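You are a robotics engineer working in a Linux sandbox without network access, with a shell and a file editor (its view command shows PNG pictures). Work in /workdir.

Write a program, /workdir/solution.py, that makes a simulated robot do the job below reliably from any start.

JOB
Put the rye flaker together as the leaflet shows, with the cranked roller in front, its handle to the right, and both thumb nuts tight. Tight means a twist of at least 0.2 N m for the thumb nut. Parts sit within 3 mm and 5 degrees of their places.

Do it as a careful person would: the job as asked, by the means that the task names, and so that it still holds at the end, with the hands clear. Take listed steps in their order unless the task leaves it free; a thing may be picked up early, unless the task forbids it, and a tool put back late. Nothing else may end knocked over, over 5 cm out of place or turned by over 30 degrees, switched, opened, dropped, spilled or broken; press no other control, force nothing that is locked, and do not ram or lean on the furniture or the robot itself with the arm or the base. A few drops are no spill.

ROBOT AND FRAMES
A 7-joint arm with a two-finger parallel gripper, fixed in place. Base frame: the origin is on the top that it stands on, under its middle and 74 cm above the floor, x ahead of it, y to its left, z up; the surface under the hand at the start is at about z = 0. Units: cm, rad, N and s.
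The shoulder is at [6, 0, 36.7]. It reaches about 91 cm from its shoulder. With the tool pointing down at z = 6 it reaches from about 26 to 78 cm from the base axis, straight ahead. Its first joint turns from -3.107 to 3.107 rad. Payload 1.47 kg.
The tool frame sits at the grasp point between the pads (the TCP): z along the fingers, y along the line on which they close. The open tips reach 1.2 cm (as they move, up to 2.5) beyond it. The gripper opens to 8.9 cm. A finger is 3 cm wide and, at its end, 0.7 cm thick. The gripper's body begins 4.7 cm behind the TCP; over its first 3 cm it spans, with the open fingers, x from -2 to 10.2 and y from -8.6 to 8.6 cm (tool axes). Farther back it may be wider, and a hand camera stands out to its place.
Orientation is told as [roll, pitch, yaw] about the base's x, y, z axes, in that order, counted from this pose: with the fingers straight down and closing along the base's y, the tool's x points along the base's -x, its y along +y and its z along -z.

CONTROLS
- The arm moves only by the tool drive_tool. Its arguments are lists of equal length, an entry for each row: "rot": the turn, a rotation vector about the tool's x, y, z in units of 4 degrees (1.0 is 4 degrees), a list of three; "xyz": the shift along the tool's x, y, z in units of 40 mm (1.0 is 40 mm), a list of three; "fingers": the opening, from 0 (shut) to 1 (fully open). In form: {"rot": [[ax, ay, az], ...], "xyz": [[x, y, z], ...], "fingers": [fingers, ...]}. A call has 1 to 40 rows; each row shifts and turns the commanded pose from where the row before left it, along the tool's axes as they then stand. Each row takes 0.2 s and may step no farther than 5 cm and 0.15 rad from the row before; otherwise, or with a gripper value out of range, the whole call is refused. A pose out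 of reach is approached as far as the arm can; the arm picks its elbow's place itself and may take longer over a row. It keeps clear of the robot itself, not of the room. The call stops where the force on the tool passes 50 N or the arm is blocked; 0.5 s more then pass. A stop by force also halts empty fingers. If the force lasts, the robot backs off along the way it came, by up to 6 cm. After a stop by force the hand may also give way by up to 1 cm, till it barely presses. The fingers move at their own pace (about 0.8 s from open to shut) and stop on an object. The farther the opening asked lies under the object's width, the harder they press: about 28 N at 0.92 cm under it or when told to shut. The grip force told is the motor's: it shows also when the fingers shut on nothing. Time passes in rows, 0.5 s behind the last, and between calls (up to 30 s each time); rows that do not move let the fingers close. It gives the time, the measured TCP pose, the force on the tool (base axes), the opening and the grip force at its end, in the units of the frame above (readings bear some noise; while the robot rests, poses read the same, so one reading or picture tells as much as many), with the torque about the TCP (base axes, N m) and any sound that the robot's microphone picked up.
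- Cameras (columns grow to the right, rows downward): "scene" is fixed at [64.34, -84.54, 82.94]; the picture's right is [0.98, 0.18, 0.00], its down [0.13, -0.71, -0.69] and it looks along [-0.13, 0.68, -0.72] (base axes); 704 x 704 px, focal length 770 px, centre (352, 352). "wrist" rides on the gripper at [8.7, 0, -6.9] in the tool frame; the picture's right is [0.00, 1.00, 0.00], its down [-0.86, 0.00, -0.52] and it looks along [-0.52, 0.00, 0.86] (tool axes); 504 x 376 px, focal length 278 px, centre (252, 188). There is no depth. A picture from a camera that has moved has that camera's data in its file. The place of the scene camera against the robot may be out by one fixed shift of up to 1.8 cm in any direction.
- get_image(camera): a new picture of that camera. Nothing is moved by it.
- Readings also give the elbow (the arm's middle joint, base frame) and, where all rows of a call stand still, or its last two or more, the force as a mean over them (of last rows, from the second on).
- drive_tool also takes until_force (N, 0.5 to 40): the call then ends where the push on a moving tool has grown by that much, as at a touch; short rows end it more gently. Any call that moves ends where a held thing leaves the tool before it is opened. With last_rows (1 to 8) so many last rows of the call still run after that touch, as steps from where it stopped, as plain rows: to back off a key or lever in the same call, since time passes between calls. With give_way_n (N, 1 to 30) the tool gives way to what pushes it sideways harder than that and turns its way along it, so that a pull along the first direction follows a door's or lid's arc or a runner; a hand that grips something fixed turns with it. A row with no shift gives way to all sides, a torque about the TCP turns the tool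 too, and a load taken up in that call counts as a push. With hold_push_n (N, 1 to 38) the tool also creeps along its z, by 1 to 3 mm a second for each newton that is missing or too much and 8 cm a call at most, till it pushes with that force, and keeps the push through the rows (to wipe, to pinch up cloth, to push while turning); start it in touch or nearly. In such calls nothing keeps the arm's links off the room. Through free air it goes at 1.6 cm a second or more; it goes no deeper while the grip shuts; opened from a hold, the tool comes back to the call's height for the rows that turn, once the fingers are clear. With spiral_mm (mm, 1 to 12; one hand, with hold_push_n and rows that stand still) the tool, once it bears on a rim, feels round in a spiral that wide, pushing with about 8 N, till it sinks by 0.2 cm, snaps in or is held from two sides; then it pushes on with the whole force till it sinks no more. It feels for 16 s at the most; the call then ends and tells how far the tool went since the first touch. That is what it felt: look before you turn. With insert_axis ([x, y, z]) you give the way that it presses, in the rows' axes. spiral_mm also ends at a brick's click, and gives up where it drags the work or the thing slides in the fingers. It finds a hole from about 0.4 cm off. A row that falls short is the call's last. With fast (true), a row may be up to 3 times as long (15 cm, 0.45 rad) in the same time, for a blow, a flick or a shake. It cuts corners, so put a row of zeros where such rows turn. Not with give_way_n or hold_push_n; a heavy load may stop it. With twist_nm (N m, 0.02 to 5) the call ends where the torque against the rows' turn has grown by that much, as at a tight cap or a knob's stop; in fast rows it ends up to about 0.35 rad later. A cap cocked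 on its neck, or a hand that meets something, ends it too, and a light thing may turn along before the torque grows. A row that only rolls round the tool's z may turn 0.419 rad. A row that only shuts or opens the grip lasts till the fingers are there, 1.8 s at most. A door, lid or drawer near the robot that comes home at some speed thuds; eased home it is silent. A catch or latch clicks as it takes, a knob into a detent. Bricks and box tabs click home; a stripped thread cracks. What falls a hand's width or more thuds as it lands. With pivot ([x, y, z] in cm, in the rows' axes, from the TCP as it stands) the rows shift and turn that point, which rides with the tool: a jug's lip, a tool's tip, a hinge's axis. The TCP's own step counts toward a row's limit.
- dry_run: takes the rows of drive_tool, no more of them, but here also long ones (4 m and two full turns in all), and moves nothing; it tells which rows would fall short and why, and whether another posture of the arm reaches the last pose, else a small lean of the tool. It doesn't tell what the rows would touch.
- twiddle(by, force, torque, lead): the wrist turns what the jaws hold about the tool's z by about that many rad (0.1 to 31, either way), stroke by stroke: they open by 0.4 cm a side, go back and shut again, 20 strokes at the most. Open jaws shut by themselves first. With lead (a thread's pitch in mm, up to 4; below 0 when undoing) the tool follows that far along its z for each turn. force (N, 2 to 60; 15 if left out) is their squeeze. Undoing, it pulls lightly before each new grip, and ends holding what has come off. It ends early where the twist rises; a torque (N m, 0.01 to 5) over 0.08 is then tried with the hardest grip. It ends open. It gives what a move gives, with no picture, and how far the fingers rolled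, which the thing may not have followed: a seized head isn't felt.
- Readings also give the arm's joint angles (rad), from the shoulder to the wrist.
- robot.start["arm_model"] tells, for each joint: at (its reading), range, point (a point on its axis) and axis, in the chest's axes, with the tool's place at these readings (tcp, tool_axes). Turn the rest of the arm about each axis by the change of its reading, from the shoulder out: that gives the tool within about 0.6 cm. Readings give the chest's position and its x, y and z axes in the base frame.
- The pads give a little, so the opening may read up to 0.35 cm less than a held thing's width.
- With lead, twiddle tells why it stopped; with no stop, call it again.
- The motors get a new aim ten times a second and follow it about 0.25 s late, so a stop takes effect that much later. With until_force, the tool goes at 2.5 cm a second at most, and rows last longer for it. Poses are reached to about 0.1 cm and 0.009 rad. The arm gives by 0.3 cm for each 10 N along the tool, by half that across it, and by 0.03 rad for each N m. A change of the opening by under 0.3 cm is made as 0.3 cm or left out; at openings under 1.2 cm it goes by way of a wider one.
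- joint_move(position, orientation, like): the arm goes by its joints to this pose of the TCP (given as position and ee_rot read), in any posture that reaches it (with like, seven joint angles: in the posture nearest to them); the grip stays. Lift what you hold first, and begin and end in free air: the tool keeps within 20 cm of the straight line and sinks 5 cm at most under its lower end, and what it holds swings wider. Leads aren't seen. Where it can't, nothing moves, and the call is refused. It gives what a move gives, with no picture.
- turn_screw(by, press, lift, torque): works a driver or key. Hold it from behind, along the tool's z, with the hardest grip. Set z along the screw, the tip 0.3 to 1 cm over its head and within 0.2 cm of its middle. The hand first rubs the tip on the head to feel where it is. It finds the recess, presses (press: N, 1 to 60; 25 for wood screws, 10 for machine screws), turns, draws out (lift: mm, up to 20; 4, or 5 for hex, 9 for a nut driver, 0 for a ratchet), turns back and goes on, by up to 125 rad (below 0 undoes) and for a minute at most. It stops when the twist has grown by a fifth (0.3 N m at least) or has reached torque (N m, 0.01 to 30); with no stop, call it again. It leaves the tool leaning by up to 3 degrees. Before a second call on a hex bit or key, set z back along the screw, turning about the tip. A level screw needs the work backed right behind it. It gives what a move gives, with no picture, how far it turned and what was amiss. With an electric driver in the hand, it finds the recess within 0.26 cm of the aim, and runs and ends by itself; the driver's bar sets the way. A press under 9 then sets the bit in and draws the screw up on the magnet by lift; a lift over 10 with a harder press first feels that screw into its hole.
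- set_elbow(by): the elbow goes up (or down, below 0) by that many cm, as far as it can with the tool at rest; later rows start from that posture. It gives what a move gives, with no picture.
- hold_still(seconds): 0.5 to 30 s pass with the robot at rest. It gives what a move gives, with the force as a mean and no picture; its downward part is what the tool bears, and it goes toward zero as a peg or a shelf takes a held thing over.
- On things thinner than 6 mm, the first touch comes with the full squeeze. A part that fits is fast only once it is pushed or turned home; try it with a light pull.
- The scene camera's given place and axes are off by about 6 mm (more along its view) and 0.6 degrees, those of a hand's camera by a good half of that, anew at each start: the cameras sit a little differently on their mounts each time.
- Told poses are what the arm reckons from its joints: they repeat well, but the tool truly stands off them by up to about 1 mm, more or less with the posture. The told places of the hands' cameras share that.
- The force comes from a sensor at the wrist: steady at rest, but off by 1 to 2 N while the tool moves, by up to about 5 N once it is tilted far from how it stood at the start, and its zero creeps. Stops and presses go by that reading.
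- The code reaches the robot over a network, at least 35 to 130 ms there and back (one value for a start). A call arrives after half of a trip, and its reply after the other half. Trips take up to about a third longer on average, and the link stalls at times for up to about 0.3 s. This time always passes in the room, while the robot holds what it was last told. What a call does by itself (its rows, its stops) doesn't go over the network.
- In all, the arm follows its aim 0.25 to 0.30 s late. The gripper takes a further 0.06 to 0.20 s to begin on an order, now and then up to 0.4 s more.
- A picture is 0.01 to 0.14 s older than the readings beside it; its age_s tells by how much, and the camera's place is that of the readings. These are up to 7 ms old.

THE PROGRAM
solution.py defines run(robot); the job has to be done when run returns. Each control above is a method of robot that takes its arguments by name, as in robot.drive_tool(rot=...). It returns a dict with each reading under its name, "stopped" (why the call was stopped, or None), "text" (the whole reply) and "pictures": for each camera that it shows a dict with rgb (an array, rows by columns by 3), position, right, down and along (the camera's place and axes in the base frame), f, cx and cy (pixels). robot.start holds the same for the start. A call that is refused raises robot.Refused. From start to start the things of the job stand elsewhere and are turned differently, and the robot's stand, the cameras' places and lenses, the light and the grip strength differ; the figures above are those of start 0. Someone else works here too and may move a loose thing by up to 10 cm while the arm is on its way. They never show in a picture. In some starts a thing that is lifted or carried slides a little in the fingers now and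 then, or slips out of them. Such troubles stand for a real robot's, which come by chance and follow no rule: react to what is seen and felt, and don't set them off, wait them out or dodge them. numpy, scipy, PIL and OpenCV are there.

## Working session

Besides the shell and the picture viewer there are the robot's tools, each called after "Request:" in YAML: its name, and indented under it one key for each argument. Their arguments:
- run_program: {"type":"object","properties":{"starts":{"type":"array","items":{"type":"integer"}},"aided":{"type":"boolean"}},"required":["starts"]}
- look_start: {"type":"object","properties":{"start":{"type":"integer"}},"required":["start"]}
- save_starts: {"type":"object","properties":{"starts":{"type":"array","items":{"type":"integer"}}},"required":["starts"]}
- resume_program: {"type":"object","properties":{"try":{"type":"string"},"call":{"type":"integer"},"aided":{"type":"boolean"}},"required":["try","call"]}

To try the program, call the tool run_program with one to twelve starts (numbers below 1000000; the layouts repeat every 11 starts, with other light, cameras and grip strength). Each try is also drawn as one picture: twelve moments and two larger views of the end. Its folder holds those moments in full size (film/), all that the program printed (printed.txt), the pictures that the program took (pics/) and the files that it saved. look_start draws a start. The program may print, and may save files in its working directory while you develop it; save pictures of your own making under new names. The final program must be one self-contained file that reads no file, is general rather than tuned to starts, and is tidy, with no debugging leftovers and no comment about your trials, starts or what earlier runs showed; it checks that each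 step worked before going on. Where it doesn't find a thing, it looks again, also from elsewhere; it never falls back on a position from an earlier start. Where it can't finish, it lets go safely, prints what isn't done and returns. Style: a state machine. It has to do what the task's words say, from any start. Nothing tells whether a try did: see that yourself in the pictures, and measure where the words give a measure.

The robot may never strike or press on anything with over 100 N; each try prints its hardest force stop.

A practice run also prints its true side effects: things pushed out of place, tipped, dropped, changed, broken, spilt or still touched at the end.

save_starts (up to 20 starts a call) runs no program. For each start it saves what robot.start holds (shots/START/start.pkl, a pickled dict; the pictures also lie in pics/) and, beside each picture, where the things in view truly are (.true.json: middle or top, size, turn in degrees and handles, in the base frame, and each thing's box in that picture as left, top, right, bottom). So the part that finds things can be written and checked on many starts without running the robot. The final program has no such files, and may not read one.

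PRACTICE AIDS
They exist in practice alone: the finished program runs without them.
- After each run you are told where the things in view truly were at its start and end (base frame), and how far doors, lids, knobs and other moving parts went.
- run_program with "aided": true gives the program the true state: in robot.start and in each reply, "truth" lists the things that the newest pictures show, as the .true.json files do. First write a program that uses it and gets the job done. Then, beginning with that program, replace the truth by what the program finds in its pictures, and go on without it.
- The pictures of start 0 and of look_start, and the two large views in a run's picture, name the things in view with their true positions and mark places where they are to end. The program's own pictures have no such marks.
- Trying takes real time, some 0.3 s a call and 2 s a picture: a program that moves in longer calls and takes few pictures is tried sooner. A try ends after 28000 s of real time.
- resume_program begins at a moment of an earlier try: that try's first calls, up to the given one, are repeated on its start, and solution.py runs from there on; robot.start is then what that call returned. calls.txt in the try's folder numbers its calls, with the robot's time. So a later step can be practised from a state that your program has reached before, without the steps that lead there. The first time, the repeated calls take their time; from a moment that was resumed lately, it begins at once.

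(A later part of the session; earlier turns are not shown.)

```bash
cd /workdir && cat src/h_hand.py
```

```text
# ---------------------------------------------------------------- moving with and without a part

class Trouble(Exception):
    """A step has gone wrong."""


class Hand:
    """The arm's moves round the known things, and the part that it holds."""

    def __init__(self, robot):
        self.robot, self.arm = robot, Arm(robot)
        self.world = World(self.arm.joints)
        self.planner = Planner(self.world)
        self.mount = np.eye(4)  # how the camera sits, against how it is told to
        self.load = None  # the held thing and its grip
        self.looks = None  # its shape, with the edges that showed when it was gripped
        self.gripped = 0.0  # the opening at which the fingers stopped on it
        self.unloaded = np.zeros(3)  # the force that is read while it touches nothing
        self.lost = None  # where a thing went missing

    def lose(self, thing, where):
        self.world.forget(thing)
        self.lost = where * (1, 1, 0)

    def check_load(self):
        shut_on = self.gripped > 0.3 and self.arm.width < self.gripped - min(0.6, 0.6 * self.gripped)
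        if self.load and (self.arm.let_go or shut_on):
            thing, self.load = self.load[0], None
            self.lose(thing, self.arm.tool[:3, 3])
            raise Trouble(f"the {thing.kind} has left the fingers")

    def line(self, T, **options):
        there = max(gap(self.arm.aim, T)) < 1e-3 or self.arm.line(T, **options)
        self.check_load()
        if not there:
            raise Trouble("a straight move fell short")

    def feel(self, T, force, speed):
        touched = self.arm.feel(T, force, speed)
        self.check_load()
        return touched

    def climb(self):
        """Go high over the table, away from the walls and from the arm itself."""
        arm, world = self.arm, self.world
        cells = world.cells(radius=55.0)
        cramped = np.maximum(18 - world.inside_rim(cells), 0) + np.maximum(38 - arm.joints.radius(cells.T), 0)
        roomy = cells[np.argmin(np.linalg.norm(cells - arm.aim[:3, 3], axis=1) + 5 * cramped)]
        for x, y in (arm.aim[:2, 3], roomy[:2]):
            arm.line(pose((x, y, 36.0), arm.aim[:3, :3]))
        arm.unwind()

    def travel(self, goal, detour=True):
        """Go to a pose over all that stands between."""
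        arm, joints = self.arm, self.arm.joints
        route = self.planner.route(arm.aim, arm.q, goal, arm.width, self.load)
        if route is None and detour:
            bearing = (joints.bearing(goal[:3, 3]) + joints.bearing(arm.aim[:3, 3])) / 2
            self.travel(tool_pose(joints.shoulder + placed(spin(2, bearing), (44, 0, 0)), bearing + PI), False)
            return self.travel(goal, False)
        if route is None:
            self.planner.barred.append(goal)
            raise Trouble("no free way")
        up, q_start, down, q_end = route
        for T in up:
            self.line(T)
        pieces = int(np.abs((q_end - q_start) * (1, 1, 1, 1, 0.7, 1, 0.2)).max() / 1.2) + 1
        for k, q in enumerate(np.linspace(q_start, q_end, pieces + 1)[1:], 1):
            there = arm.swing(down[-1] if k == pieces else joints.forward(q)[0], q)
            self.check_load()
            if not there:
                self.planner.barred.append(goal)
                raise Trouble("the arm would not swing there")
        for T in down[-2::-1]:
            self.line(T, settle=int(T is down[0]))

    def look(self):
        arm = self.arm
        view = View(self.robot.get_image(camera="wrist")["pictures"]["wrist"], self.mount)
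        arm.aim = view.told @ inverse(HAND_CAMERA)
        view.blockers = [(finger_shape(arm.width), arm.aim), (STAND, np.eye(4))]
        if self.load:
            self.load[0].T = arm.aim @ self.load[1].hold
        return view

    def look_at(self, target, distance, **options):
        """A list with a picture of the target, or an empty one if the camera can't get there."""
        self.arm.grip(FULL_OPEN)
        for T in itertools.islice(self.planner.viewpoints(target, distance, **options), 3):
            try:
                self.travel(T, detour=False)
            except Trouble:
                continue
            return [self.look()]
        return []

    def close_on(self, thing, grip):
        """Shut the fingers on the thing between them."""
        arm, planned = self.arm, grip.tool(thing.T)
        arm.grip(grip.width - 1.2)
        arm.rest(2)
        empty = arm.width < 0.1 and grip.width > 0.3
        if empty or not -0.5 < arm.width - grip.width < 0.3:
            raise Trouble(f"the fingers missed the {thing.kind}")
        view = self.look()
        off = inverse(planned) @ arm.aim
        grip.hold = pose(-off[:3, 3] * (1, 0, 1)) @ spin(1, -turn_vector(off[:3, :3])[1]) @ grip.hold
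        T, others = arm.aim @ grip.hold, self.world.shapes([thing])
        shown, whole = (len(visible_edges(thing.shape, T, view, hiding)[0]) for hiding in (others, ()))
        self.looks = thing.shape
        if shown > 0.6 * whole:
            if fit(thing.shape, T, [view], others, 0.3, IN_HAND, arm.aim)[1] < 0.3:
                raise Trouble(f"the {thing.kind} is not in the fingers as it should be")
            self.looks = traced(thing.shape, T, view, others)
        self.load, self.gripped, thing.carrier = (thing, grip), arm.width, None

    def let_go(self, T, carrier):
        """Leave the held part at this pose and rise."""
        self.check_load()
        (thing, grip), self.load = self.load, None
        thing.T, thing.carrier, thing.propped = T, carrier, False
        self.arm.grip(grip.loose)
        self.arm.rest(1)
        self.line(shifted(self.arm.aim, APPROACH * UP), speed=10.0, settle=1)

    def follow_slide(self, view):
        """Correct the grip if the part has slid between the fingers. True if it has."""
        (thing, grip), tool = self.load, self.arm.aim
        held = tool @ grip.hold
        sagged, sag = best_of(fit(self.looks, shifted(held, -far * UP), [view], (), 0.2, SAGGED)
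                              for far in (0.1, 0.4, 0.7, 1.0))
        fits = [(held, agreement(self.looks, held, [view]) + 0.16), (sagged, sag + 0.08)]
        if self.looks is not thing.shape and len(self.looks.points) > 200:
            fits += [fit(self.looks, T, [view], (), far, SLIPPED, tool) for T in (held, sagged) for far in (0.3, 1.0)]
        thing.T, score = best_of(fits)
        if score < 0.4:
            raise Trouble(f"the {thing.kind} is not in the fingers as it should be")
        grip.hold = inverse(tool) @ thing.T
        return thing.T is not held

    def bring(self, T, **options):
        """Move the held part straight to a pose."""
        self.line(self.load[1].tool(T), **options)

    def left_to(self, T, way):
        """How far the held part still has to go along this way."""
        return (self.load[1].tool(T)[:3, 3] - self.arm.tool[:3, 3]) @ way

    def lead(self, T, within, way=-UP, beyond=0.6):
        """Lead the held part along a way till it rests at T, or `within` that much of it.

        Where it catches, the hand gives way to the sideways push; where it meets a flat, it tries beside.
        """
        arm, first, before = self.arm, self.arm.aim[:3, 3], np.inf
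        beside = (circle(np.zeros(3), way, radius, 6)[0][k] for radius in (0.2, 0.35, 0.5) for k in (0, 3, 1, 4, 2, 5))
        for _ in range(18):
            self.feel(shifted(arm.aim, (self.left_to(T, way) + beyond) * way), 4.0, 2.0)
            left, touch = self.left_to(T, way), arm.aim
            if left < 0.15 or before - 0.05 < left < within:
                return
            arm.drive([shifted(touch, 0.15 * way)] * 3)
            push, before = arm.force - self.unloaded, left
            against = -push @ way
            aside = push + against * way
            if np.linalg.norm(aside) > 0.5 + 0.1 * against:
                step = aside * min(0.03 + 0.04 / np.linalg.norm(aside), 0.14 / np.linalg.norm(aside))
                arm.drive([shifted(touch, step)])
            elif against > 2.5 and left > within:
                step = first + next(beside) - touch[:3, 3]
                arm.drive([shifted(touch, -0.2 * way), shifted(touch, step - (step @ way + 0.2) * way)])
        raise Trouble(f"the {self.load[0].kind} stops {self.left_to(T, way):.1f} cm short of its place")
```

```bash
cd /workdir && cat src/g_plan.py
```

```text
# ---------------------------------------------------------------- planning grips and ways

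APPROACH = 7.0  # the hand stops this far back from a grip to look
LIFT = 2.2  # a part is clear of its slot when lifted by this much
OVER_ALL = 31.0  # nothing on the table stands this high
OVERHANG = 7.0  # an unknown thing may reach this far past the patch of table that it hides
SNUG = 0.12  # the least room that the fingers need
NARROW = 1.0  # in a tight spot they open by only this much more than a part's width
DEEP = 1.3  # and reach up to this far past the point that they pinch
STRADDLE = 2.8  # the opening that has the catcher's knob between the fingers
TURNED_DROP = 0.6  # a part that was turned over may be let go this high over the table
PITCHES = np.radians([0, 10, -10, 20, -20, 30, -30, 38, -38, 45, -45, 52, 60])
MOVES = [move for move in itertools.product((0, -1, 1), (0, -1, 1), (1, 0)) if any(move)]


class Grip:
    """A way to hold a thing: `hold` is the thing's pose in the tool's axes, `lie` how it is to be set down."""

    def __init__(self, hold, pinch, pitch, lie, turning):
        self.hold, self.width, self.lie = hold, pinch.width, lie
        self.drop = TURNED_DROP * turning
        self.cost = pinch.cost + 3.0 * abs(pitch)
        self.opening = min(self.width + 2.0, FULL_OPEN)
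        self.loose = min(max(self.width + 0.9, 1.3), FULL_OPEN)
        self.place = None  # where it was planned to set the thing down
        self.topples = False  # the thing will not stay in that lie

    def tool(self, T):
        """The tool's pose when the thing has the pose T."""
        return T @ inverse(self.hold)


def grips(kind, T, lie, pitches=PITCHES, dearest=np.inf):
    """The ways to grip a thing at the pose T that is to be set down in this lie, the best liked first."""
    found, up = [], T[:3, :3] @ lie[2, :3]
    turning = up[2] < 0.85
    for pinch, side, pitch in itertools.product([p for p in PINCHES[kind] if p.cost < dearest], SIDES, pitches):
        closing = side * T[:3, :3] @ roll_of(kind, T)[:3, :3].T @ pinch.closing
        if abs(closing[2]) > 0.5 or abs(closing @ up) > 0.05:
            continue
        tool = closing_along(closing, pitch)
        across, _, ahead = tool[:3, :3].T
        tip = placed(T, pinch.point) + pinch.past * ahead
        floor = (pinch.low + lie[2, 3] if lie[2, 2] > 0.9 else 0.15) - TURNED_DROP * turning
        tip += up * max(0, floor + 1.55 * abs(across @ up) - placed(lie @ inverse(T), tip)[2])
        tip[2] = max(tip[2], 0.15 + 1.55 * abs(across[2]) + (pinch.width / 2 + 1.8) * abs(closing[2]))
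        if ahead @ up < -0.45:
            tool = shifted(tool, tip - tip_reach(pinch.width) * ahead)
            found.append(Grip(inverse(tool) @ T, pinch, np.arccos(min(-ahead[2], -ahead @ up, 1)), lie, turning))
    return sorted(found, key=lambda grip: grip.cost)


def closing_along(closing, pitch, at=(0, 0, 0)):
    """A tool pose with the fingers closing along this line."""
    return tool_pose(at, np.arctan2(-closing[0], closing[1]), pitch, np.arcsin(closing[2]))


def backed(T, by):
    """The tool drawn back along its fingers."""
    return T @ pose((0, 0, -by))


def dense(poses, step=1.5):
    """The poses and others between them."""
    found = [poses[0]]
    for A, B in zip(poses, poses[1:]):
        count = int(np.ceil(max(gap(A, B)[0] / step, 1e-3)))
        found += [between(A, B, (k + 1) / count) for k in range(count)]
    return found


class Planner:
    def __init__(self, world):
        self.world, self.joints = world, world.joints
        self.barred = []  # tool poses that the robot would not go to
        self.snags = []  # tool poses at which something went wrong

    def posture(self, T, but=(), near=None):
        """Joint angles for a tool pose with the arm clear, or None."""
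        if any(far < 2.0 and angle < 0.1 for far, angle in (gap(T, U) for U in self.barred)):
            return None
        q = self.joints.solve(T, near)
        return q if q is not None and self.world.arm_room(q, but) > 0.5 else None

    def followed(self, tools, but=()):
        """The arm's posture at the first of these tool poses, if it can go on through the rest."""
        first = q = self.posture(tools[0], but)
        for T in tools[1:]:
            q = None if q is None else self.posture(T, but, q)
        return None if q is None else first

    # ------------------------------------------------------------ taking and putting

    def pick_cost(self, thing, T, grip, but=()):
        """What it costs to take a thing from the pose T with this grip; inf if it can't be done."""
        tool, skip = grip.tool(T), (thing, *but)
        tools = [backed(tool, APPROACH), tool, shifted(tool, LIFT * UP)]
        q = self.followed(tools, skip)
        if q is None or apart(finger_shape(grip.width + 0.6), tool, thing.shape, T, 1.0) < SNUG:
            return np.inf
        least = min(self.world.hand_room(U, grip.width, skip, 0.6) for U in tools[1:])
        for U in dense(tools[:2], 2.5):
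            least = min(least, self.world.hand_room(U, grip.opening, skip, 0.6))
            if min(least, *(apart(s, U, thing.shape, T, 1.0) for s in (finger_shape(grip.opening), BODY))) < SNUG:
                return np.inf
        cramped = 1.5 * (0.6 - least) + 0.2 * (2.5 - self.world.room(BODY, tool, skip, 2.5))
        hidden = sum(self.world.hides(placed(U, HAND_CAMERA[:3, 3]), placed(T, thing.shape.middle), skip)
                     for U in tools[:2])
        failed = sum(far < APPROACH + 1 and angle < 0.25 for far, angle in (gap(tool, U) for U in self.snags))
        return cramped + 0.7 * hidden + failed + self.joints.strain(q)

    def put_cost(self, thing, path, grip, carrier=None, but=()):
        """What it costs to lead a held thing along the path and let it go; inf if it can't be done."""
        world, skip, end = self.world, (thing, *but), grip.tool(path[-1])
        inside = (*skip, carrier, *world.riders(carrier)) if carrier else skip
        least = world.hand_room(end, grip.loose, skip, 0.5)
        for T in path[:0:-1] + dense(path, 2.5):
            least = min(least, world.hand_room(grip.tool(T), grip.width, skip, 0.5))
            if least < SNUG or world.room(thing.shape, T, inside, 0.5) < 0.4:
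                return np.inf
        away = [end, shifted(end, APPROACH * UP)]
        q = self.followed([grip.tool(T) for T in path] + away[1:], skip)
        if q is None or min(world.hand_room(U, grip.loose, skip, 0.5) for U in dense(away, 2.5)) < SNUG:
            return np.inf
        return max(0.0, 0.5 - least) + max(0.0, abs(q[6]) - 2.5)

    def ways_in(self, thing, step, but=()):
        """The ways by which a part may go to its seat: a cost, and poses in the frame's axes."""
        seat, ways = pose(step.seat), []
        if step.kind == "catcher":
            stops = [stop for stop in (-5.0, -6.0, -7.7) if self.shove(stop, (thing, *but), 0.45)]
            for start, stop in itertools.product((-11.9, -9.5, -7.7, -6.0, -5.0), stops):
                moves = ((0, start, 13.5), (0, start, 0.1), (0, stop, 0.1))
                if start <= stop:
                    ways.append((0.4 * (start + 11.9) - 0.3 * (stop + 5.0), [shifted(seat, by) for by in moves]))
        else:
            lift = STUD_TOP + 1.5 - step.seat[2] + (2.0 if "roller" in step.kind else 0.0)
            for k in range(TURNS[step.kind]):
                end = seat @ spin(2, 2 * PI * k / TURNS[step.kind]) @ roll_of(thing.kind, thing.T)
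                ways.append((0.0, [shifted(end, lift * UP), end]))
        return sorted(ways, key=lambda way: way[0])

    def way_in(self, thing, ways, grip, but=()):
        """The cheapest of these ways with this grip: its cost and its poses."""
        frame, best = self.world.one("frame"), (np.inf, None)
        for extra, path in ways:
            if extra + 0.4 < best[0]:
                cost = extra + self.put_cost(thing, [frame.T @ T for T in path], grip, frame, but)
                best = min(best, (cost, path), key=lambda way: way[0])
        return best

    def seating(self, thing, step, but=()):
        """The best few grips with which the part can go into its seat, with their costs."""
        pitches = PITCHES[np.abs(PITCHES) < {"nut": 0.01, "catcher": 0.6}.get(step.kind, 0.4)]
        lie = resting(thing.kind, roll_of(thing.kind, thing.T))
        ways, found = self.ways_in(thing, step, but), []
        for grip in grips(thing.kind, shifted(lie, 10 * UP), lie, pitches, dearest=1):
            if len(found) < 16:
                cost = grip.cost + self.way_in(thing, ways, grip, but)[0]
                found += [(cost, grip)] if np.isfinite(cost) else []
        return sorted(found, key=lambda choice: choice[0])

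    def direct(self, thing, T, seating):
        """The best of the seating grips with which a thing can be taken from the pose T, or None."""
        best = (np.inf, None)
        for cost, grip in seating:
            if cost < best[0] and T[2, :3] @ grip.lie[2, :3] > 0.85:
                best = min(best, (cost + self.pick_cost(thing, T, grip), grip), key=lambda choice: choice[0])
        return best[1]

    def free_spots(self, thing):
        """Places in easy reach with room all round, the roomiest first."""
        world = self.world
        cells = world.cells(radius=60.0)[::7]
        cells = cells[np.linalg.norm(cells[:, :2] - self.joints.shoulder[:2], axis=1) > 34]
        ring = circle(np.zeros(3), UP, thing.shape.radius + 2, 12)[0]
        bare = (world.covered(cells[:, None] + ring).max(1) < 3) & (world.covered(cells) < 2)
        room = np.minimum((world.inside_rim(cells) - 5) * bare, world.clearance(cells, [thing]))
        for at, radius in [(T[:3, 3], 0.0) for T in self.snags] + [(at, OVERHANG) for at in world.strange_places()]:
            room = np.minimum(room, np.linalg.norm((at - cells)[:, :2], axis=1) - radius)
        merit = np.minimum(room, thing.shape.radius + 7) - 0.03 * np.linalg.norm(cells - thing.at, axis=1)
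        for _ in range(4):
            best = merit.argmax()
            yield cells[best]
            merit[np.linalg.norm(cells - cells[best], axis=1) < 8] = -np.inf

    def places(self, thing, T, grip):
        """Poses in which a thing taken from T might be set down, each with the rest or holder that would take it."""
        slotted = grip.lie[:3, :3] if CARRIER.get(thing.kind) == "rest" else np.eye(3)
        if thing.kind in CARRIER and slotted[2] @ grip.lie[2, :3] > 0.9 and not grip.topples:
            for carrier in self.world.all(CARRIER[thing.kind]):
                yield from ((slot @ pose(turn=slotted), carrier) for slot in self.world.free_slots(carrier))
            if all(lie[2, :3] @ grip.lie[2, :3] < 0.95 for lie in lies(thing.kind)):
                return
        heading = yaw_of(grip.tool(T)) - self.joints.bearing(T[:3, 3]) - yaw_of(grip.tool(grip.lie))
        poses = [upright(spot[0], spot[1], self.joints.bearing(spot) + heading + turn) @ grip.lie
                 for spot in self.free_spots(thing) for turn in (0, 0.8, -0.8, 1.6, -1.6, 2.4, -2.4, PI)]
        poses.sort(key=lambda U: max(self.joints.strain(self.joints.solve(backed(grip.tool(U), APPROACH))), 0.2))
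        yield from ((U, None) for U in poses)

    def parking(self, thing, T, grip, seating):
        """A place to which this grip can bring a thing from T, and from which it can go on to its seat; or None."""
        for place, carrier in self.places(thing, T, grip):
            path = [shifted(place, 5 * UP), shifted(place, grip.drop * UP * (carrier is None))]
            if np.isfinite(self.put_cost(thing, path, grip, carrier)):
                if not seating or grip.topples or self.direct(thing, place, seating[:6]):
                    return place, carrier
                if self.fetch(thing, place, seating, as_it_lies=False):
                    return place, carrier
        return None

    def fetch(self, thing, T, seating=(), as_it_lies=True):
        """The best grip that takes a thing from T to a better place, or turns it more upright; or None."""
        ways = better_lies(thing.kind, T)
        for lie in ways if as_it_lies else ways[:-1]:
            choices = [(grip.cost + self.pick_cost(thing, T, grip), grip) for grip in grips(thing.kind, T, lie)]
            for cost, grip in sorted(choices, key=lambda choice: choice[0])[:8]:
                grip.place = np.isfinite(cost) and self.parking(thing, T, grip, seating)
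                if grip.place:
                    return grip
        return None

    def deepest(self, thing, tool, width):
        """How far the tool must be drawn back till the fingers have room round a thing; inf if that is too far."""
        back = 0.0
        for _ in range(4):
            T = backed(tool, back)
            room = apart(finger_shape(width + 0.6), T, thing.shape, thing.T, 0.2)
            for opening in (width + NARROW, width):
                room = min(room, self.world.hand_room(T, opening, [thing], 0.2)) if room > back - DEEP else room
            if room >= SNUG:
                return back
            back += SNUG + 0.03 - room
            if back > DEEP:
                break
        return np.inf

    def odd_grips(self, thing):
        """Tool poses and pinches of any sort, tried at random, that have room round a thing; the best first."""
        rng, T, found = np.random.default_rng(len(self.snags)), thing.T, []
        pinches = [pinch for pinch in odd_pinches(thing.kind) if abs(T[2, :3] @ pinch.closing) < 0.88]
        for k in rng.integers(len(pinches), size=2500):
            pinch, aside = pinches[k], rng.choice((-1.0, -0.5, 0.0, 0.0, 0.5, 1.0))
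            closing = rng.choice(SIDES) * T[:3, :3] @ pinch.closing
            tool = closing_along(closing, rng.choice(PITCHES), placed(T, pinch.point))
            tool = tool @ pose((aside, 0, DEEP - tip_reach(pinch.width)))
            if len(found) < 150 and tool[2, 2] < -0.45 and (back := self.deepest(thing, tool, pinch.width)) < DEEP:
                lever = np.linalg.norm(pinch.point - thing.shape.filling.mean(0))
                cost = lever + 1.5 * back + abs(aside) + 3 * np.arccos(min(-tool[2, 2], 1))
                found.append((backed(tool, back), pinch._replace(cost=cost)))
        return sorted(found, key=lambda way: way[1].cost)

    def salvage(self, thing):
        """A grip that gets a thing out of a tight spot, if only to let it topple on a free place; or None."""
        hanging = resting(thing.kind, pose(turn=thing.T[:3, :3]))
        for tool, pinch in self.odd_grips(thing):
            for lie in better_lies(thing.kind, thing.T) + [hanging]:
                grip = Grip(inverse(tool) @ thing.T, pinch, 0.0, lie, True)
                grip.opening, grip.topples = min(grip.width + NARROW, FULL_OPEN), lie is hanging
                if not np.isfinite(self.pick_cost(thing, thing.T, grip)):
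                    break
                grip.place = grip.tool(lie)[2, 2] < -0.45 and self.parking(thing, thing.T, grip, ())
                if grip.place:
                    return grip
        return None

    def outlets(self, thing):
        """Straight shifts along the table that bring a thing nearer or more into the open, the best first."""
        def merit(by):
            T = shifted(thing.T, by)
            room = self.world.room(thing.shape, T, [thing], 6.0)
            return room, room - 0.5 * max(abs(self.joints.radius(T[:3, 3]) - 48) - 18, 0) - 0.05 * np.linalg.norm(by)

        (first_room, first), found = merit(np.zeros(3)), []
        for way in circle(np.zeros(3), UP, 1.0, 60)[0]:
            for far in range(1, 13):
                room, gain = merit(far * way)
                if room < min(first_room, 0.0) - 0.4 or self.world.inside_rim(thing.middle + far * way) < 8:
                    break
                found += [(gain, far * way)] if far % 3 == 0 and gain > first + 0.3 else []
        return [by for _, by in sorted(found, key=lambda outlet: -outlet[0])]

    def dragging(self, thing):
        """A tool pose with the shut fingers on a thing, and a shift that draws it to a better place; or None."""
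        def fits(tools):
            clear = all(self.world.hand_room(T, 0.0, [thing], 0.3) > SNUG for T in dense(tools))
            return clear and self.followed(tools, [thing]) is not None

        shape, starts = thing.shape, []
        sky = placed(inverse(thing.T), 1000 * UP)
        tops = placed(thing.T, sky + shape.crossing(sky, shape.filling)[:, None] * (shape.filling - sky))
        tops = sorted(tops, key=lambda top: np.linalg.norm((top - thing.middle)[:2]))[:45:8]
        for top, pitch, yaw in itertools.product(tops, PITCHES, np.arange(0, 2 * PI, PI / 12)):
            tool = tool_pose((0, 0, 0), yaw, pitch)
            tool = shifted(tool, top - placed(tool, (-1.55 * np.sign(tool[2, 0].round(2)), 0, tip_reach(0.0))))
            if len(starts) < 30 and fits([tool]) and fits([tool, backed(tool, APPROACH)]):
                starts.append(tool)
        for by, tool in itertools.product(self.outlets(thing)[:20], starts):
            end = shifted(tool, by)
            if fits([end, tool]) and fits([end, backed(end, APPROACH)]):
                return tool, by
        return None

    def moves(self, step):
        """What might be taken next, the best first: a thing, a grip or None, and whether it is only set down."""
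        frame = self.world.one("frame")
        yield from ((thing, self.fetch(thing, thing.T), True) for thing in self.shut_in_by(step))
        parts = sorted(self.world.loose(step.kind), key=lambda thing: (
            thing.carrier is not frame, not thing.fallen, abs(self.joints.radius(thing.at) - 45)))
        first = parts[:1] if parts[0].fallen else parts
        seating = self.seating(parts[0], step, parts[1:] if parts[0].carrier is frame else ())
        if seating:
            yield from ((thing, self.direct(thing, thing.T, seating), False) for thing in first)
            yield from ((thing, self.fetch(thing, thing.T, seating), True) for thing in first)
            others = self.in_the_way(parts[0].at, lambda away: self.can_take(parts[0], away))
        else:
            others = self.in_the_way(placed(frame.T, (0, -6, 0)), lambda away: self.seating(parts[0], step, away))
        yield from ((other, self.fetch(other, other.T), True) for other in others)
        yield from ((thing, self.salvage(thing), True) for thing in (first if seating else others))
        yield from ((thing, self.direct(thing, thing.T, seating), False) for thing in parts[len(first):])

    def move_for(self, step):
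        return next((move for move in self.moves(step) if move[1]), None)

    def can_take(self, thing, but=()):
        return any(np.isfinite(self.pick_cost(thing, thing.T, grip, but))
                   for lie in better_lies(thing.kind, thing.T) for grip in grips(thing.kind, thing.T, lie))

    def in_the_way(self, at, works):
        """The fewest loose parts round a place without which something works."""
        loose = [thing for thing in self.world.things if thing.kind in PINCHES and not thing.carrier]
        away = sorted(loose, key=lambda thing: np.linalg.norm(thing.middle - at))[:6]
        if not works(away):
            return []
        for thing in away[::-1]:
            fewer = [other for other in away if other is not thing]
            away = fewer if works(fewer) else away
        return away

    def shut_in_by(self, step):
        """The parts that could no longer be taken once this step is done."""
        world, frame = self.world, self.world.one("frame")
        near = [thing for thing in world.things if thing.kind in PINCHES and not thing.carrier
                and thing.kind != step.kind and np.linalg.norm(thing.at - frame.at) < 20]
        world.things.append(Thing(step.kind, frame.T @ pose(step.seat), frame))
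        shut_in = [thing for thing in near if not self.can_take(thing)]
        world.things.pop()
        return shut_in

    def shove(self, out, but, margin):
        """An opening and tool poses that push the catcher home from this far out; or None.

        A finger is on each side of its knob, or else the back of the shut fingers is on the knob's end.
        """
        frame = self.world.one("frame")

        def astride(y, side, lean):
            tool = tool_pose((0, 0, 0), side * PI / 2, -side * lean)
            corner = placed(tool, (-side * 1.55, 0, tip_reach(STRADDLE)))
            return frame.T @ shifted(tool, (0, y - 5.5, 2.6 + 3.1 * np.sin(lean)) - corner)

        def end_on(y, yaw):
            return frame.T @ tool_pose((0, y - 8.2, 2.9 + tip_reach(0.0)), yaw)

        ways = [(STRADDLE, astride(out - 0.6, side, first), astride(0.3, side, last))
                for last, first, side in itertools.product((0.33, 0.45, 0.55), (0.33, 0.15, 0.0), SIDES)]
        for opening, start, end in ways + [(0.0, end_on(out - 1.0, yaw), end_on(0.3, yaw)) for yaw in (0, PI)]:
            tools = [shifted(start, 6 * UP), start, end, backed(end, APPROACH + 2)]
            if self.followed(tools, but) is not None and self.world.hand_room(start, opening, but) > margin:
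                if all(self.world.hand_room(T, opening, but, 0.5) > 0.2 for T in dense(tools)):
                    return opening, tools
        return None

    # ------------------------------------------------------------ ways through the air

    def room_at(self, T, q, width, load):
        """The least room round the arm, the hand and its load (a thing and its grip, or None)."""
        but = load[:1] if load else ()
        least = min(self.world.hand_room(T, width, but), self.world.arm_room(q, but))
        if load:
            least = min(least, self.world.room(load[0].shape, T @ load[1].hold, but), self.lowest(T, width, load))
        return least

    @staticmethod
    def lowest(T, width, load):
        shapes = [(finger_shape(width), T), (BODY, T)] + ([(load[0].shape, T @ load[1].hold)] if load else [])
        return min(placed(U, shape.corners)[:, 2].min() for shape, U in shapes)

    def is_free(self, T, q, width, load):
        return self.lowest(T, width, load) > self.world.unknown and self.room_at(T, q, width, load) > 2.0

    def viewpoints(self, target, distance, turns=(0, 0.8, -0.8, 1.6, -1.6, 2.4, -2.4),
                   pitches=(0.45, 0.25, 0.65, 0.05, 0.85, 1.0)):
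        """Free tool poses from which the camera has the target before it."""
        for turn, pitch in itertools.product(turns, pitches):
            T = tool_pose((0, 0, 0), self.joints.bearing(target) + PI + turn, pitch)
            T = shifted(T, target - placed(T @ HAND_CAMERA, (0, -0.1 * distance, distance)))
            q = self.posture(T)
            if q is not None and self.is_free(T, q, FULL_OPEN, None):
                yield T

    def lifts(self, T, q, width, load):
        """Ways up from this pose into free air, searched in small steps: cost, corners and last posture."""
        here, top = min(self.room_at(T, q, width, load), 1.5), OVER_ALL - self.lowest(T, width, load)
        moves = MOVES[:1] + [tuple(np.round(-T[:3, 2], 2))] + MOVES[1:]
        queue, tried, found = [(0.0, 0.0, [(0, 0, 0)], (0, 0, 0), q)], set(), {}
        while queue and len(tried) < 400:
            _, cost, corners, last, near = heapq.heappop(queue)
            cell = tuple(round(2 * x) for x in corners[-1])
            if cell in tried:
                continue
            tried.add(cell)
            U, height = shifted(T, corners[-1]), corners[-1][2]
            near = self.joints.solve(U, near) if any(cell) else q
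            room = -np.inf if near is None else self.room_at(U, near, width, load)
            if room < min(here, 0.6) - 0.15:
                continue
            cost += 3 * max(0.0, here - room)
            if room > 2.0 and self.lowest(U, width, load) > self.world.unknown:
                found.setdefault(round(height), (cost, [shifted(T, corner) for corner in corners], near))
                if height >= top:
                    break
            stride = 2 if room > 1.5 else 1
            for move in moves if room > 0.6 else moves[:2]:
                total = cost + stride * np.linalg.norm(move) + (move != last) * (0.5 if move == MOVES[0] else 1.5)
                to = tuple(a + stride * b for a, b in zip(corners[-1], move))
                way = (corners[:-1] if move == last else corners) + [to]
                heapq.heappush(queue, (total - 1.8 * min(to[2], top) - 3 * min(room, 2.0), total, way, move, near))
        ways = list(found.values())
        return ways + [way for way in (self.levelled(*way, width, load) for way in ways[::2]) if way]

    def levelled(self, cost, corners, q, width, load):
        """A way up that goes on to turn a slanted tool straight down; None if it is not slanted or has no room."""
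        T = corners[-1]
        if T[2, 2] < -0.95:
            return None
        axis = np.cross(UP, T[:3, 2])
        level = pose(T[:3, 3], turned(axis / np.linalg.norm(axis) * np.arccos(-T[2, 2])) @ T[:3, :3])
        for share in (0.25, 0.5, 0.75, 1.0):
            q = self.joints.solve(between(T, level, share), q if share < 1 else None)
            if q is None or not self.is_free(between(T, level, share), q, width, load):
                return None
        return cost + 8.0, corners + [level], q

    def sweep_is_clear(self, start, end, width, load):
        count = int(np.abs((end - start) * (2.5, 2, 1, 1.5, 1, 1, 0.5)).max() / 0.1) + 2
        postures = np.linspace(start, end, count)
        return all(self.is_free(self.joints.forward(q)[0], q, width, load)
                   for q in postures[np.argsort(np.abs(np.arange(count) - count / 2))])

    def route(self, T, q, goal, width, load):
        """A way from the pose T to the goal: the corners and the top posture of a way up from each."""
        q_goal = self.joints.solve(goal)
        if q_goal is None:
            return None
        pairs = itertools.product(self.lifts(T, q, width, load), self.lifts(goal, q_goal, width, load))
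        pairs = sorted(pairs, key=lambda pair: sum(cost + 5 * self.joints.strain(q) for cost, _, q in pair))
        for (_, up, q_start), (_, down, q_end) in pairs:
            if self.sweep_is_clear(q_start, q_end, width, load):
                return up, q_start, down, q_end
        return None
```

```bash
cd /workdir && cat src/e_arm.py src/f_world.py
```

```text
# ---------------------------------------------------------------- the arm

class Joints:
    """Forward and inverse kinematics from the arm's model."""

    def __init__(self, start):
        model, chest = start["arm_model"], np.array(start["chest position"])
        self.zero = np.array(model["at"])
        self.points = np.array(model["point"]) + chest
        self.axes = np.array(model["axis"]) / np.linalg.norm(model["axis"], axis=1, keepdims=True)
        self.tool = pose(model["tcp"] + chest, Rotation.from_matrix(np.array(model["tool_axes"]).T).as_matrix())
        self.shoulder = self.points[0]
        self.low, self.high = np.array(model["range"]).T + [[0.08], [-0.08]]
        self.low[1] = -0.6  # the elbow stays clear of the pole behind the arm
        self.low[3] = 0.75  # and is never quite stretched

    def forward(self, q):
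        """The tool's pose, and a point and the direction of each joint's axis."""
        R, t, points, axes = np.eye(3), np.zeros(3), np.empty((7, 3)), np.empty((7, 3))
        for i in range(7):
            points[i], axes[i] = R @ self.points[i] + t, R @ self.axes[i]
            R = R @ turned(self.axes[i] * (q[i] - self.zero[i]))
            t = points[i] - R @ self.points[i]
        return pose(t, R) @ self.tool, points, axes

    def bearing(self, at):
        return np.arctan2(at[1] - self.shoulder[1], at[0] - self.shoulder[0])

    def radius(self, at):
        return np.hypot(at[0] - self.shoulder[0], at[1] - self.shoulder[1])

    @staticmethod
    def strain(q):
        """How far a posture is stretched, folded or twisted beyond what is easy."""
        if q is None:
            return np.inf
        excess = (1.1 - q[3], 3 * (q[3] - 2.6), abs(q[2]) - 0.3, q[5] - 1.2, abs(q[6]) - 2.6)
        return np.maximum(excess, 0).sum()

    def solve(self, T, near=None):
        """Joint angles for a pose, with the elbow up and the wrist unwound; None if out of reach."""
        wrist = T[:3, 3] - 24.7 * T[:3, 2]
        if np.linalg.norm(wrist - self.shoulder) > 72.0 or self.radius(wrist) < 14.2:
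            return None
        if near is None:
            bearing = self.bearing(T[:3, 3])
            q = np.array([bearing, 0.4, 0, 2.0, 0, 0.7, wrap(bearing - yaw_of(T))])
        else:
            q = np.array(near, float)
        for step in range(60):
            now, points, axes = self.forward(q)
            miss = np.r_[T[:3, 3] - now[:3, 3], 25 * cv2.Rodrigues(T[:3, :3] @ now[:3, :3].T)[0].ravel()]
            if step >= 8 and np.linalg.norm(miss) < 0.01:
                break
            J = np.hstack([np.cross(axes, now[:3, 3] - points), 25 * axes]).T
            if near is None:
                q[6] = wrap(q[6])
            beyond = q - np.clip(q, self.low + 0.08, self.high - 0.08)
            weight = (np.array([0, 0, 1, 0, 0.6, 0, 0]) + 60 * (beyond != 0)) * (step < 12)
            wish = np.where(beyond != 0, -beyond, -q)
            move = np.linalg.solve(J.T @ J + np.diag(weight + 0.3), J.T @ miss + weight * wish)
            q += move * min(1, 0.4 / (np.abs(move).max() + 1e-9))
        else:
            return None
        return q if np.all((q > self.low) & (q < self.high)) and abs(q[4]) < 2.0 else None

    def balls(self, q):
        """Centres of balls of 5.5 cm radius that cover the wrist and the forearm."""
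        T, points, _ = self.forward(q)
        flange = placed(T, [(0, 0, -18.0), (0, 0, -22.0), (0, 0, -26.0)])
        return np.vstack([flange, np.linspace(points[5], points[3], 8)])


def between(A, B, share):
    turn = turn_vector(A[:3, :3].T @ B[:3, :3])
    return pose(A[:3, 3] + share * (B[:3, 3] - A[:3, 3]), A[:3, :3] @ turned(share * turn))


class Arm:
    """Drives the robot and keeps track of the pose that it was last told."""

    def __init__(self, robot):
        self.robot = robot
        self.joints = Joints(robot.start)
        self.reading = robot.start
        self.aim = self.tool
        self.opening = FULL_OPEN

    @property
    def tool(self):
        turn = Rotation.from_euler("xyz", self.reading["ee_rot"]).as_matrix()
        return pose(self.reading["position"], turn) @ FINGERS_DOWN

    @property
    def q(self):
        return np.array(self.reading["joint angles"])

    @property
    def width(self):
        return self.reading["width"]

    @property
    def force(self):
        return np.array(self.reading["ft_force"])

    @property
    def let_go(self):
        """Whether the last call ended because a held thing left the fingers."""
        return "left" in (self.reading["stopped"] or "")

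    def rows(self, poses):
        rot, xyz, last = [], [], self.aim
        for T in poses:
            step = inverse(last) @ T
            rot.append((np.degrees(turn_vector(step[:3, :3])) / 4).tolist())
            xyz.append((step[:3, 3] / 4).tolist())
            last = T
        return {"rot": rot, "xyz": xyz, "fingers": [self.opening / FULL_OPEN] * len(rot)}

    def drive(self, poses, **options):
        """Run through these poses, a row each. False if the call was stopped."""
        for first in range(0, len(poses), 40):
            part, start = poses[first:first + 40], self.aim
            self.reading = self.robot.drive_tool(**self.rows(part), **options)
            self.aim = part[-1]
            if self.reading["stopped"]:
                self.aim = self.stopped_at(start, part[-1]) if "row's line" in self.reading["stopped"] else self.tool
                return False
        return True

    def stopped_at(self, start, end):
        way = end[:3, 3] - start[:3, 3]
        return between(start, end, way @ (self.tool[:3, 3] - start[:3, 3]) / max(way @ way, 1e-9))

    def line(self, T, speed=16.0, settle=0):
        """Go straight to a pose, starting and ending softly. False if it was not reached."""
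        far, angle = gap(self.aim, T)
        count = int(np.ceil(PI / 2 * max(far / (0.2 * speed), angle / min(0.14, 0.01 * speed), 0.1)))
        shares = (1 - np.cos(np.arange(1, count + 1) * PI / count)) / 2
        if not self.drive([between(self.aim, T, s) for s in shares] + [T] * settle):
            return False
        if gap(self.tool, T)[0] > 0.7:
            self.aim = self.tool
            return False
        return True

    def feel(self, T, force, speed=2.5):
        """Go straight toward a pose till the push has grown by this force. True on a touch."""
        count = int(np.ceil(max(gap(self.aim, T)[0] / (0.2 * speed), 1)))
        return not self.drive([between(self.aim, T, (k + 1) / count) for k in range(count)], until_force=force)

    def swing(self, T, q, halvings=3):
        """Go by the joints, in shorter pieces if the robot refuses. False if it does not get there."""
        angles = Rotation.from_matrix((T @ FINGERS_DOWN)[:3, :3]).as_euler("xyz")
        try:
            self.reading = self.robot.joint_move(position=T[:3, 3].tolist(), orientation=angles.tolist(),
                                                 like=q.tolist())
        except self.robot.Refused:
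            half = (self.q + q) / 2
            pieces = ((self.joints.forward(half)[0], half), (T, q))
            return halvings > 0 and all(self.swing(*piece, halvings - 1) for piece in pieces)
        there = not self.reading["stopped"] and gap(self.tool, T)[0] < 0.7
        self.aim = T if there else self.tool
        return there

    def unwind(self):
        """Turn the wrist to the middle of its range and bring the elbow up; the TCP stays in its place."""
        q = self.q * (1, 1, 1, 1, 1, 1, 0)
        self.swing(self.joints.forward(q)[0], q)
        with contextlib.suppress(self.robot.Refused):
            self.reading = self.robot.set_elbow(by=20.0)
        self.aim = self.tool

    def grip(self, opening):
        self.opening = float(np.clip(opening, 0, FULL_OPEN))
        self.drive([self.aim])

    def rest(self, rows=3):
        """Stand still; gives the mean force."""
        self.drive([self.aim] * rows)
        return self.force

    def roll(self, angle, **options):
        """Turn the tool about its z. False if the call was stopped."""
        count = int(abs(angle) / 0.14) + 1
        return self.drive([self.aim @ spin(2, angle * (k + 1) / count) for k in range(count)], **options)

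    def run_down(self):
        """Turn a nut some turns down its thread, stroke by stroke."""
        self.reading = self.robot.twiddle(by=22.0, force=20.0, torque=MOST_TWIST, lead=NUT_PITCH)
        self.aim, self.opening = self.tool, self.width

    def stroke(self, at, opening):
        """Grip a nut anew with the TCP at this place and turn it on. True if it bears a tight twist."""
        self.roll(-1.5 - self.q[6])
        self.line(tool_pose(at, yaw_of(self.aim @ FINGERS_DOWN)))
        self.grip(0.0)
        self.rest(2)
        self.roll(3.0, twist_nm=TIGHT)
        tight = "torque" in (self.reading["stopped"] or "")
        if tight:
            self.roll(0.4, twist_nm=MOST_TWIST)
        self.grip(opening)
        self.rest(1)
        return tight


# ---------------------------------------------------------------- what stands where

MAP = 160  # how far the map of the table reaches from the base


class Thing:
    def __init__(self, kind, T, carrier=None):
        self.kind, self.shape, self.T = kind, SHAPES[kind], T
        self.carrier = carrier  # the rest, holder or frame that it sits in
        self.fallen = False  # it may lie in any way
        self.propped = False  # it lies on or against something

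    @property
    def at(self):
        return self.T[:3, 3]

    @property
    def middle(self):
        return placed(self.T, self.shape.middle)


class World:
    """The things, the table and the walls, as far as they are known."""

    def __init__(self, joints):
        self.joints = joints
        self.things = []
        self.seated = {}  # the part in each finished step's seat
        self.unknown = 28.0  # things that have not been recognised may stand this high
        self.table = np.zeros((0, 2))
        self.table_gaps = None
        self.rim = self.walls = np.zeros((0, 3))

    def all(self, kind):
        return [thing for thing in self.things if thing.kind == kind]

    def one(self, kind):
        return next(iter(self.all(kind)), None)

    def loose(self, kind):
        return [thing for thing in self.all(kind) if thing not in self.seated.values()]

    def missing(self):
        wanted = collections.Counter(step.kind for step in STEPS)
        return list((wanted - collections.Counter(thing.kind for thing in self.things)).elements())

    def forget(self, thing):
        self.things = [other for other in self.things if thing not in (other, other.carrier)]

    def riders(self, carrier):
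        return [thing for thing in self.things if thing.carrier is carrier]

    def free_slots(self, carrier):
        """The poses in which the rest or the holder could take a part."""
        slots = [carrier.T @ pose(slot) for slot in CARRIED[carrier.kind][1]]
        slots = [T for T in slots if all(gap(T, rider.T)[0] > 2 for rider in self.riders(carrier))]
        return [T @ spin(2, angle) for T in slots for angle in (0, PI)]

    def shapes(self, but=()):
        return [(thing.shape, thing.T) for thing in self.things if thing not in but]

    def move(self, thing, T):
        for rider in self.riders(thing):
            rider.T = T @ inverse(thing.T) @ rider.T
        thing.T = T

    def add_table(self, view):
        """Widen the known table. Till the leaflet tells where its front is, all its edges count as walls."""
        self.table = np.unique(np.round(np.vstack([self.table, view.table_points()]) * 2) / 2, axis=0)
        self.rim = self.walls = ConvexHull(self.table).equations
        unseen = np.ones((2 * MAP + 1, 2 * MAP + 1), np.uint8)
        x, y = np.clip(np.round(self.table).astype(int) + MAP, 0, 2 * MAP).T
        unseen[y, x] = 0
        self.table_gaps = cv2.distanceTransform(unseen, cv2.DIST_L2, 3)
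        if self.one("leaflet"):
            self.square_walls()

    def square_walls(self):
        along, back = self.one("leaflet").T[:2, :2].T
        self.walls = np.array([(*n, -np.max(self.table @ n)) for n in (along, -along, back)])

    def inside_rim(self, points):
        return -np.max(np.asarray(points)[..., :2] @ self.rim[:, :2].T + self.rim[:, 2], axis=-1)

    def cells(self, centre=None, radius=95.0):
        """Places on the table, a centimetre apart."""
        centre = self.joints.shoulder if centre is None else centre
        steps = np.arange(-radius, radius + 1)
        cells = np.array(np.meshgrid(steps, steps, [0.0])).reshape(3, -1).T
        cells = cells[np.linalg.norm(cells, axis=1) <= radius] + (centre[0], centre[1], 0)
        return cells[self.inside_rim(cells) > 0]

    def covered(self, points):
        """How far each point is from the nearest place where the table's top was seen."""
        return pick(self.table_gaps, points[..., :2] + MAP)

    def clearance(self, cells, but=()):
        """How far each of these places on the table is from the nearest known thing."""
        nearest = [placed(T, np.clip(placed(inverse(T), cells), box.low, box.high)) for box, T in self.shapes(but)]
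        return np.linalg.norm((np.array(nearest) - cells)[..., :2], axis=2).min(0)

    def strange_places(self):
        """Places where something that was not recognised hides the table."""
        cells = self.cells(radius=75.0)
        cells = cells[(self.covered(cells) > 2.5) & (np.linalg.norm(cells, axis=1) > 30)]
        return cells[self.clearance(cells) > 3]

    def hides(self, eye, point, but):
        return any(shape.crossing(placed(inverse(T), eye), placed(inverse(T), [point]), 0.3)[0] < 1
                   for shape, T in self.shapes(but) + [(STAND, np.eye(4))])

    def room(self, shape, T, but=(), most=3.0):
        """The least room round a placed shape, the table left aside."""
        corners = placed(T, shape.corners)
        least = min(most, -np.max(corners[:, :2] @ self.walls[:, :2].T + self.walls[:, 2]) - 1.5)
        for other, U in self.shapes(but) + [(STAND, np.eye(4))]:
            least = apart(shape, T, other, U, least) if least > -1 else least
        return least

    def hand_room(self, T, width, but=(), most=3.0):
        """The least room round the hand; its body is counted with a margin."""
        fingers = finger_shape(width)
        return min(self.room(fingers, T, but, most), placed(T, fingers.corners)[:, 2].min(),
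                   self.room(BODY, T, but, most + 0.5) - 0.5, placed(T, BODY.corners)[:, 2].min() - 0.5)

    def arm_room(self, q, but=()):
        balls = self.joints.balls(q)
        least = min(balls[:, 2].min(), -np.max(balls[:4, :2] @ self.walls[:, :2].T + self.walls[:, 2]) - 1.5)
        for other, U in self.shapes(but):
            least = other.nearest(placed(inverse(U), balls), least)
        return least - 6.0
```

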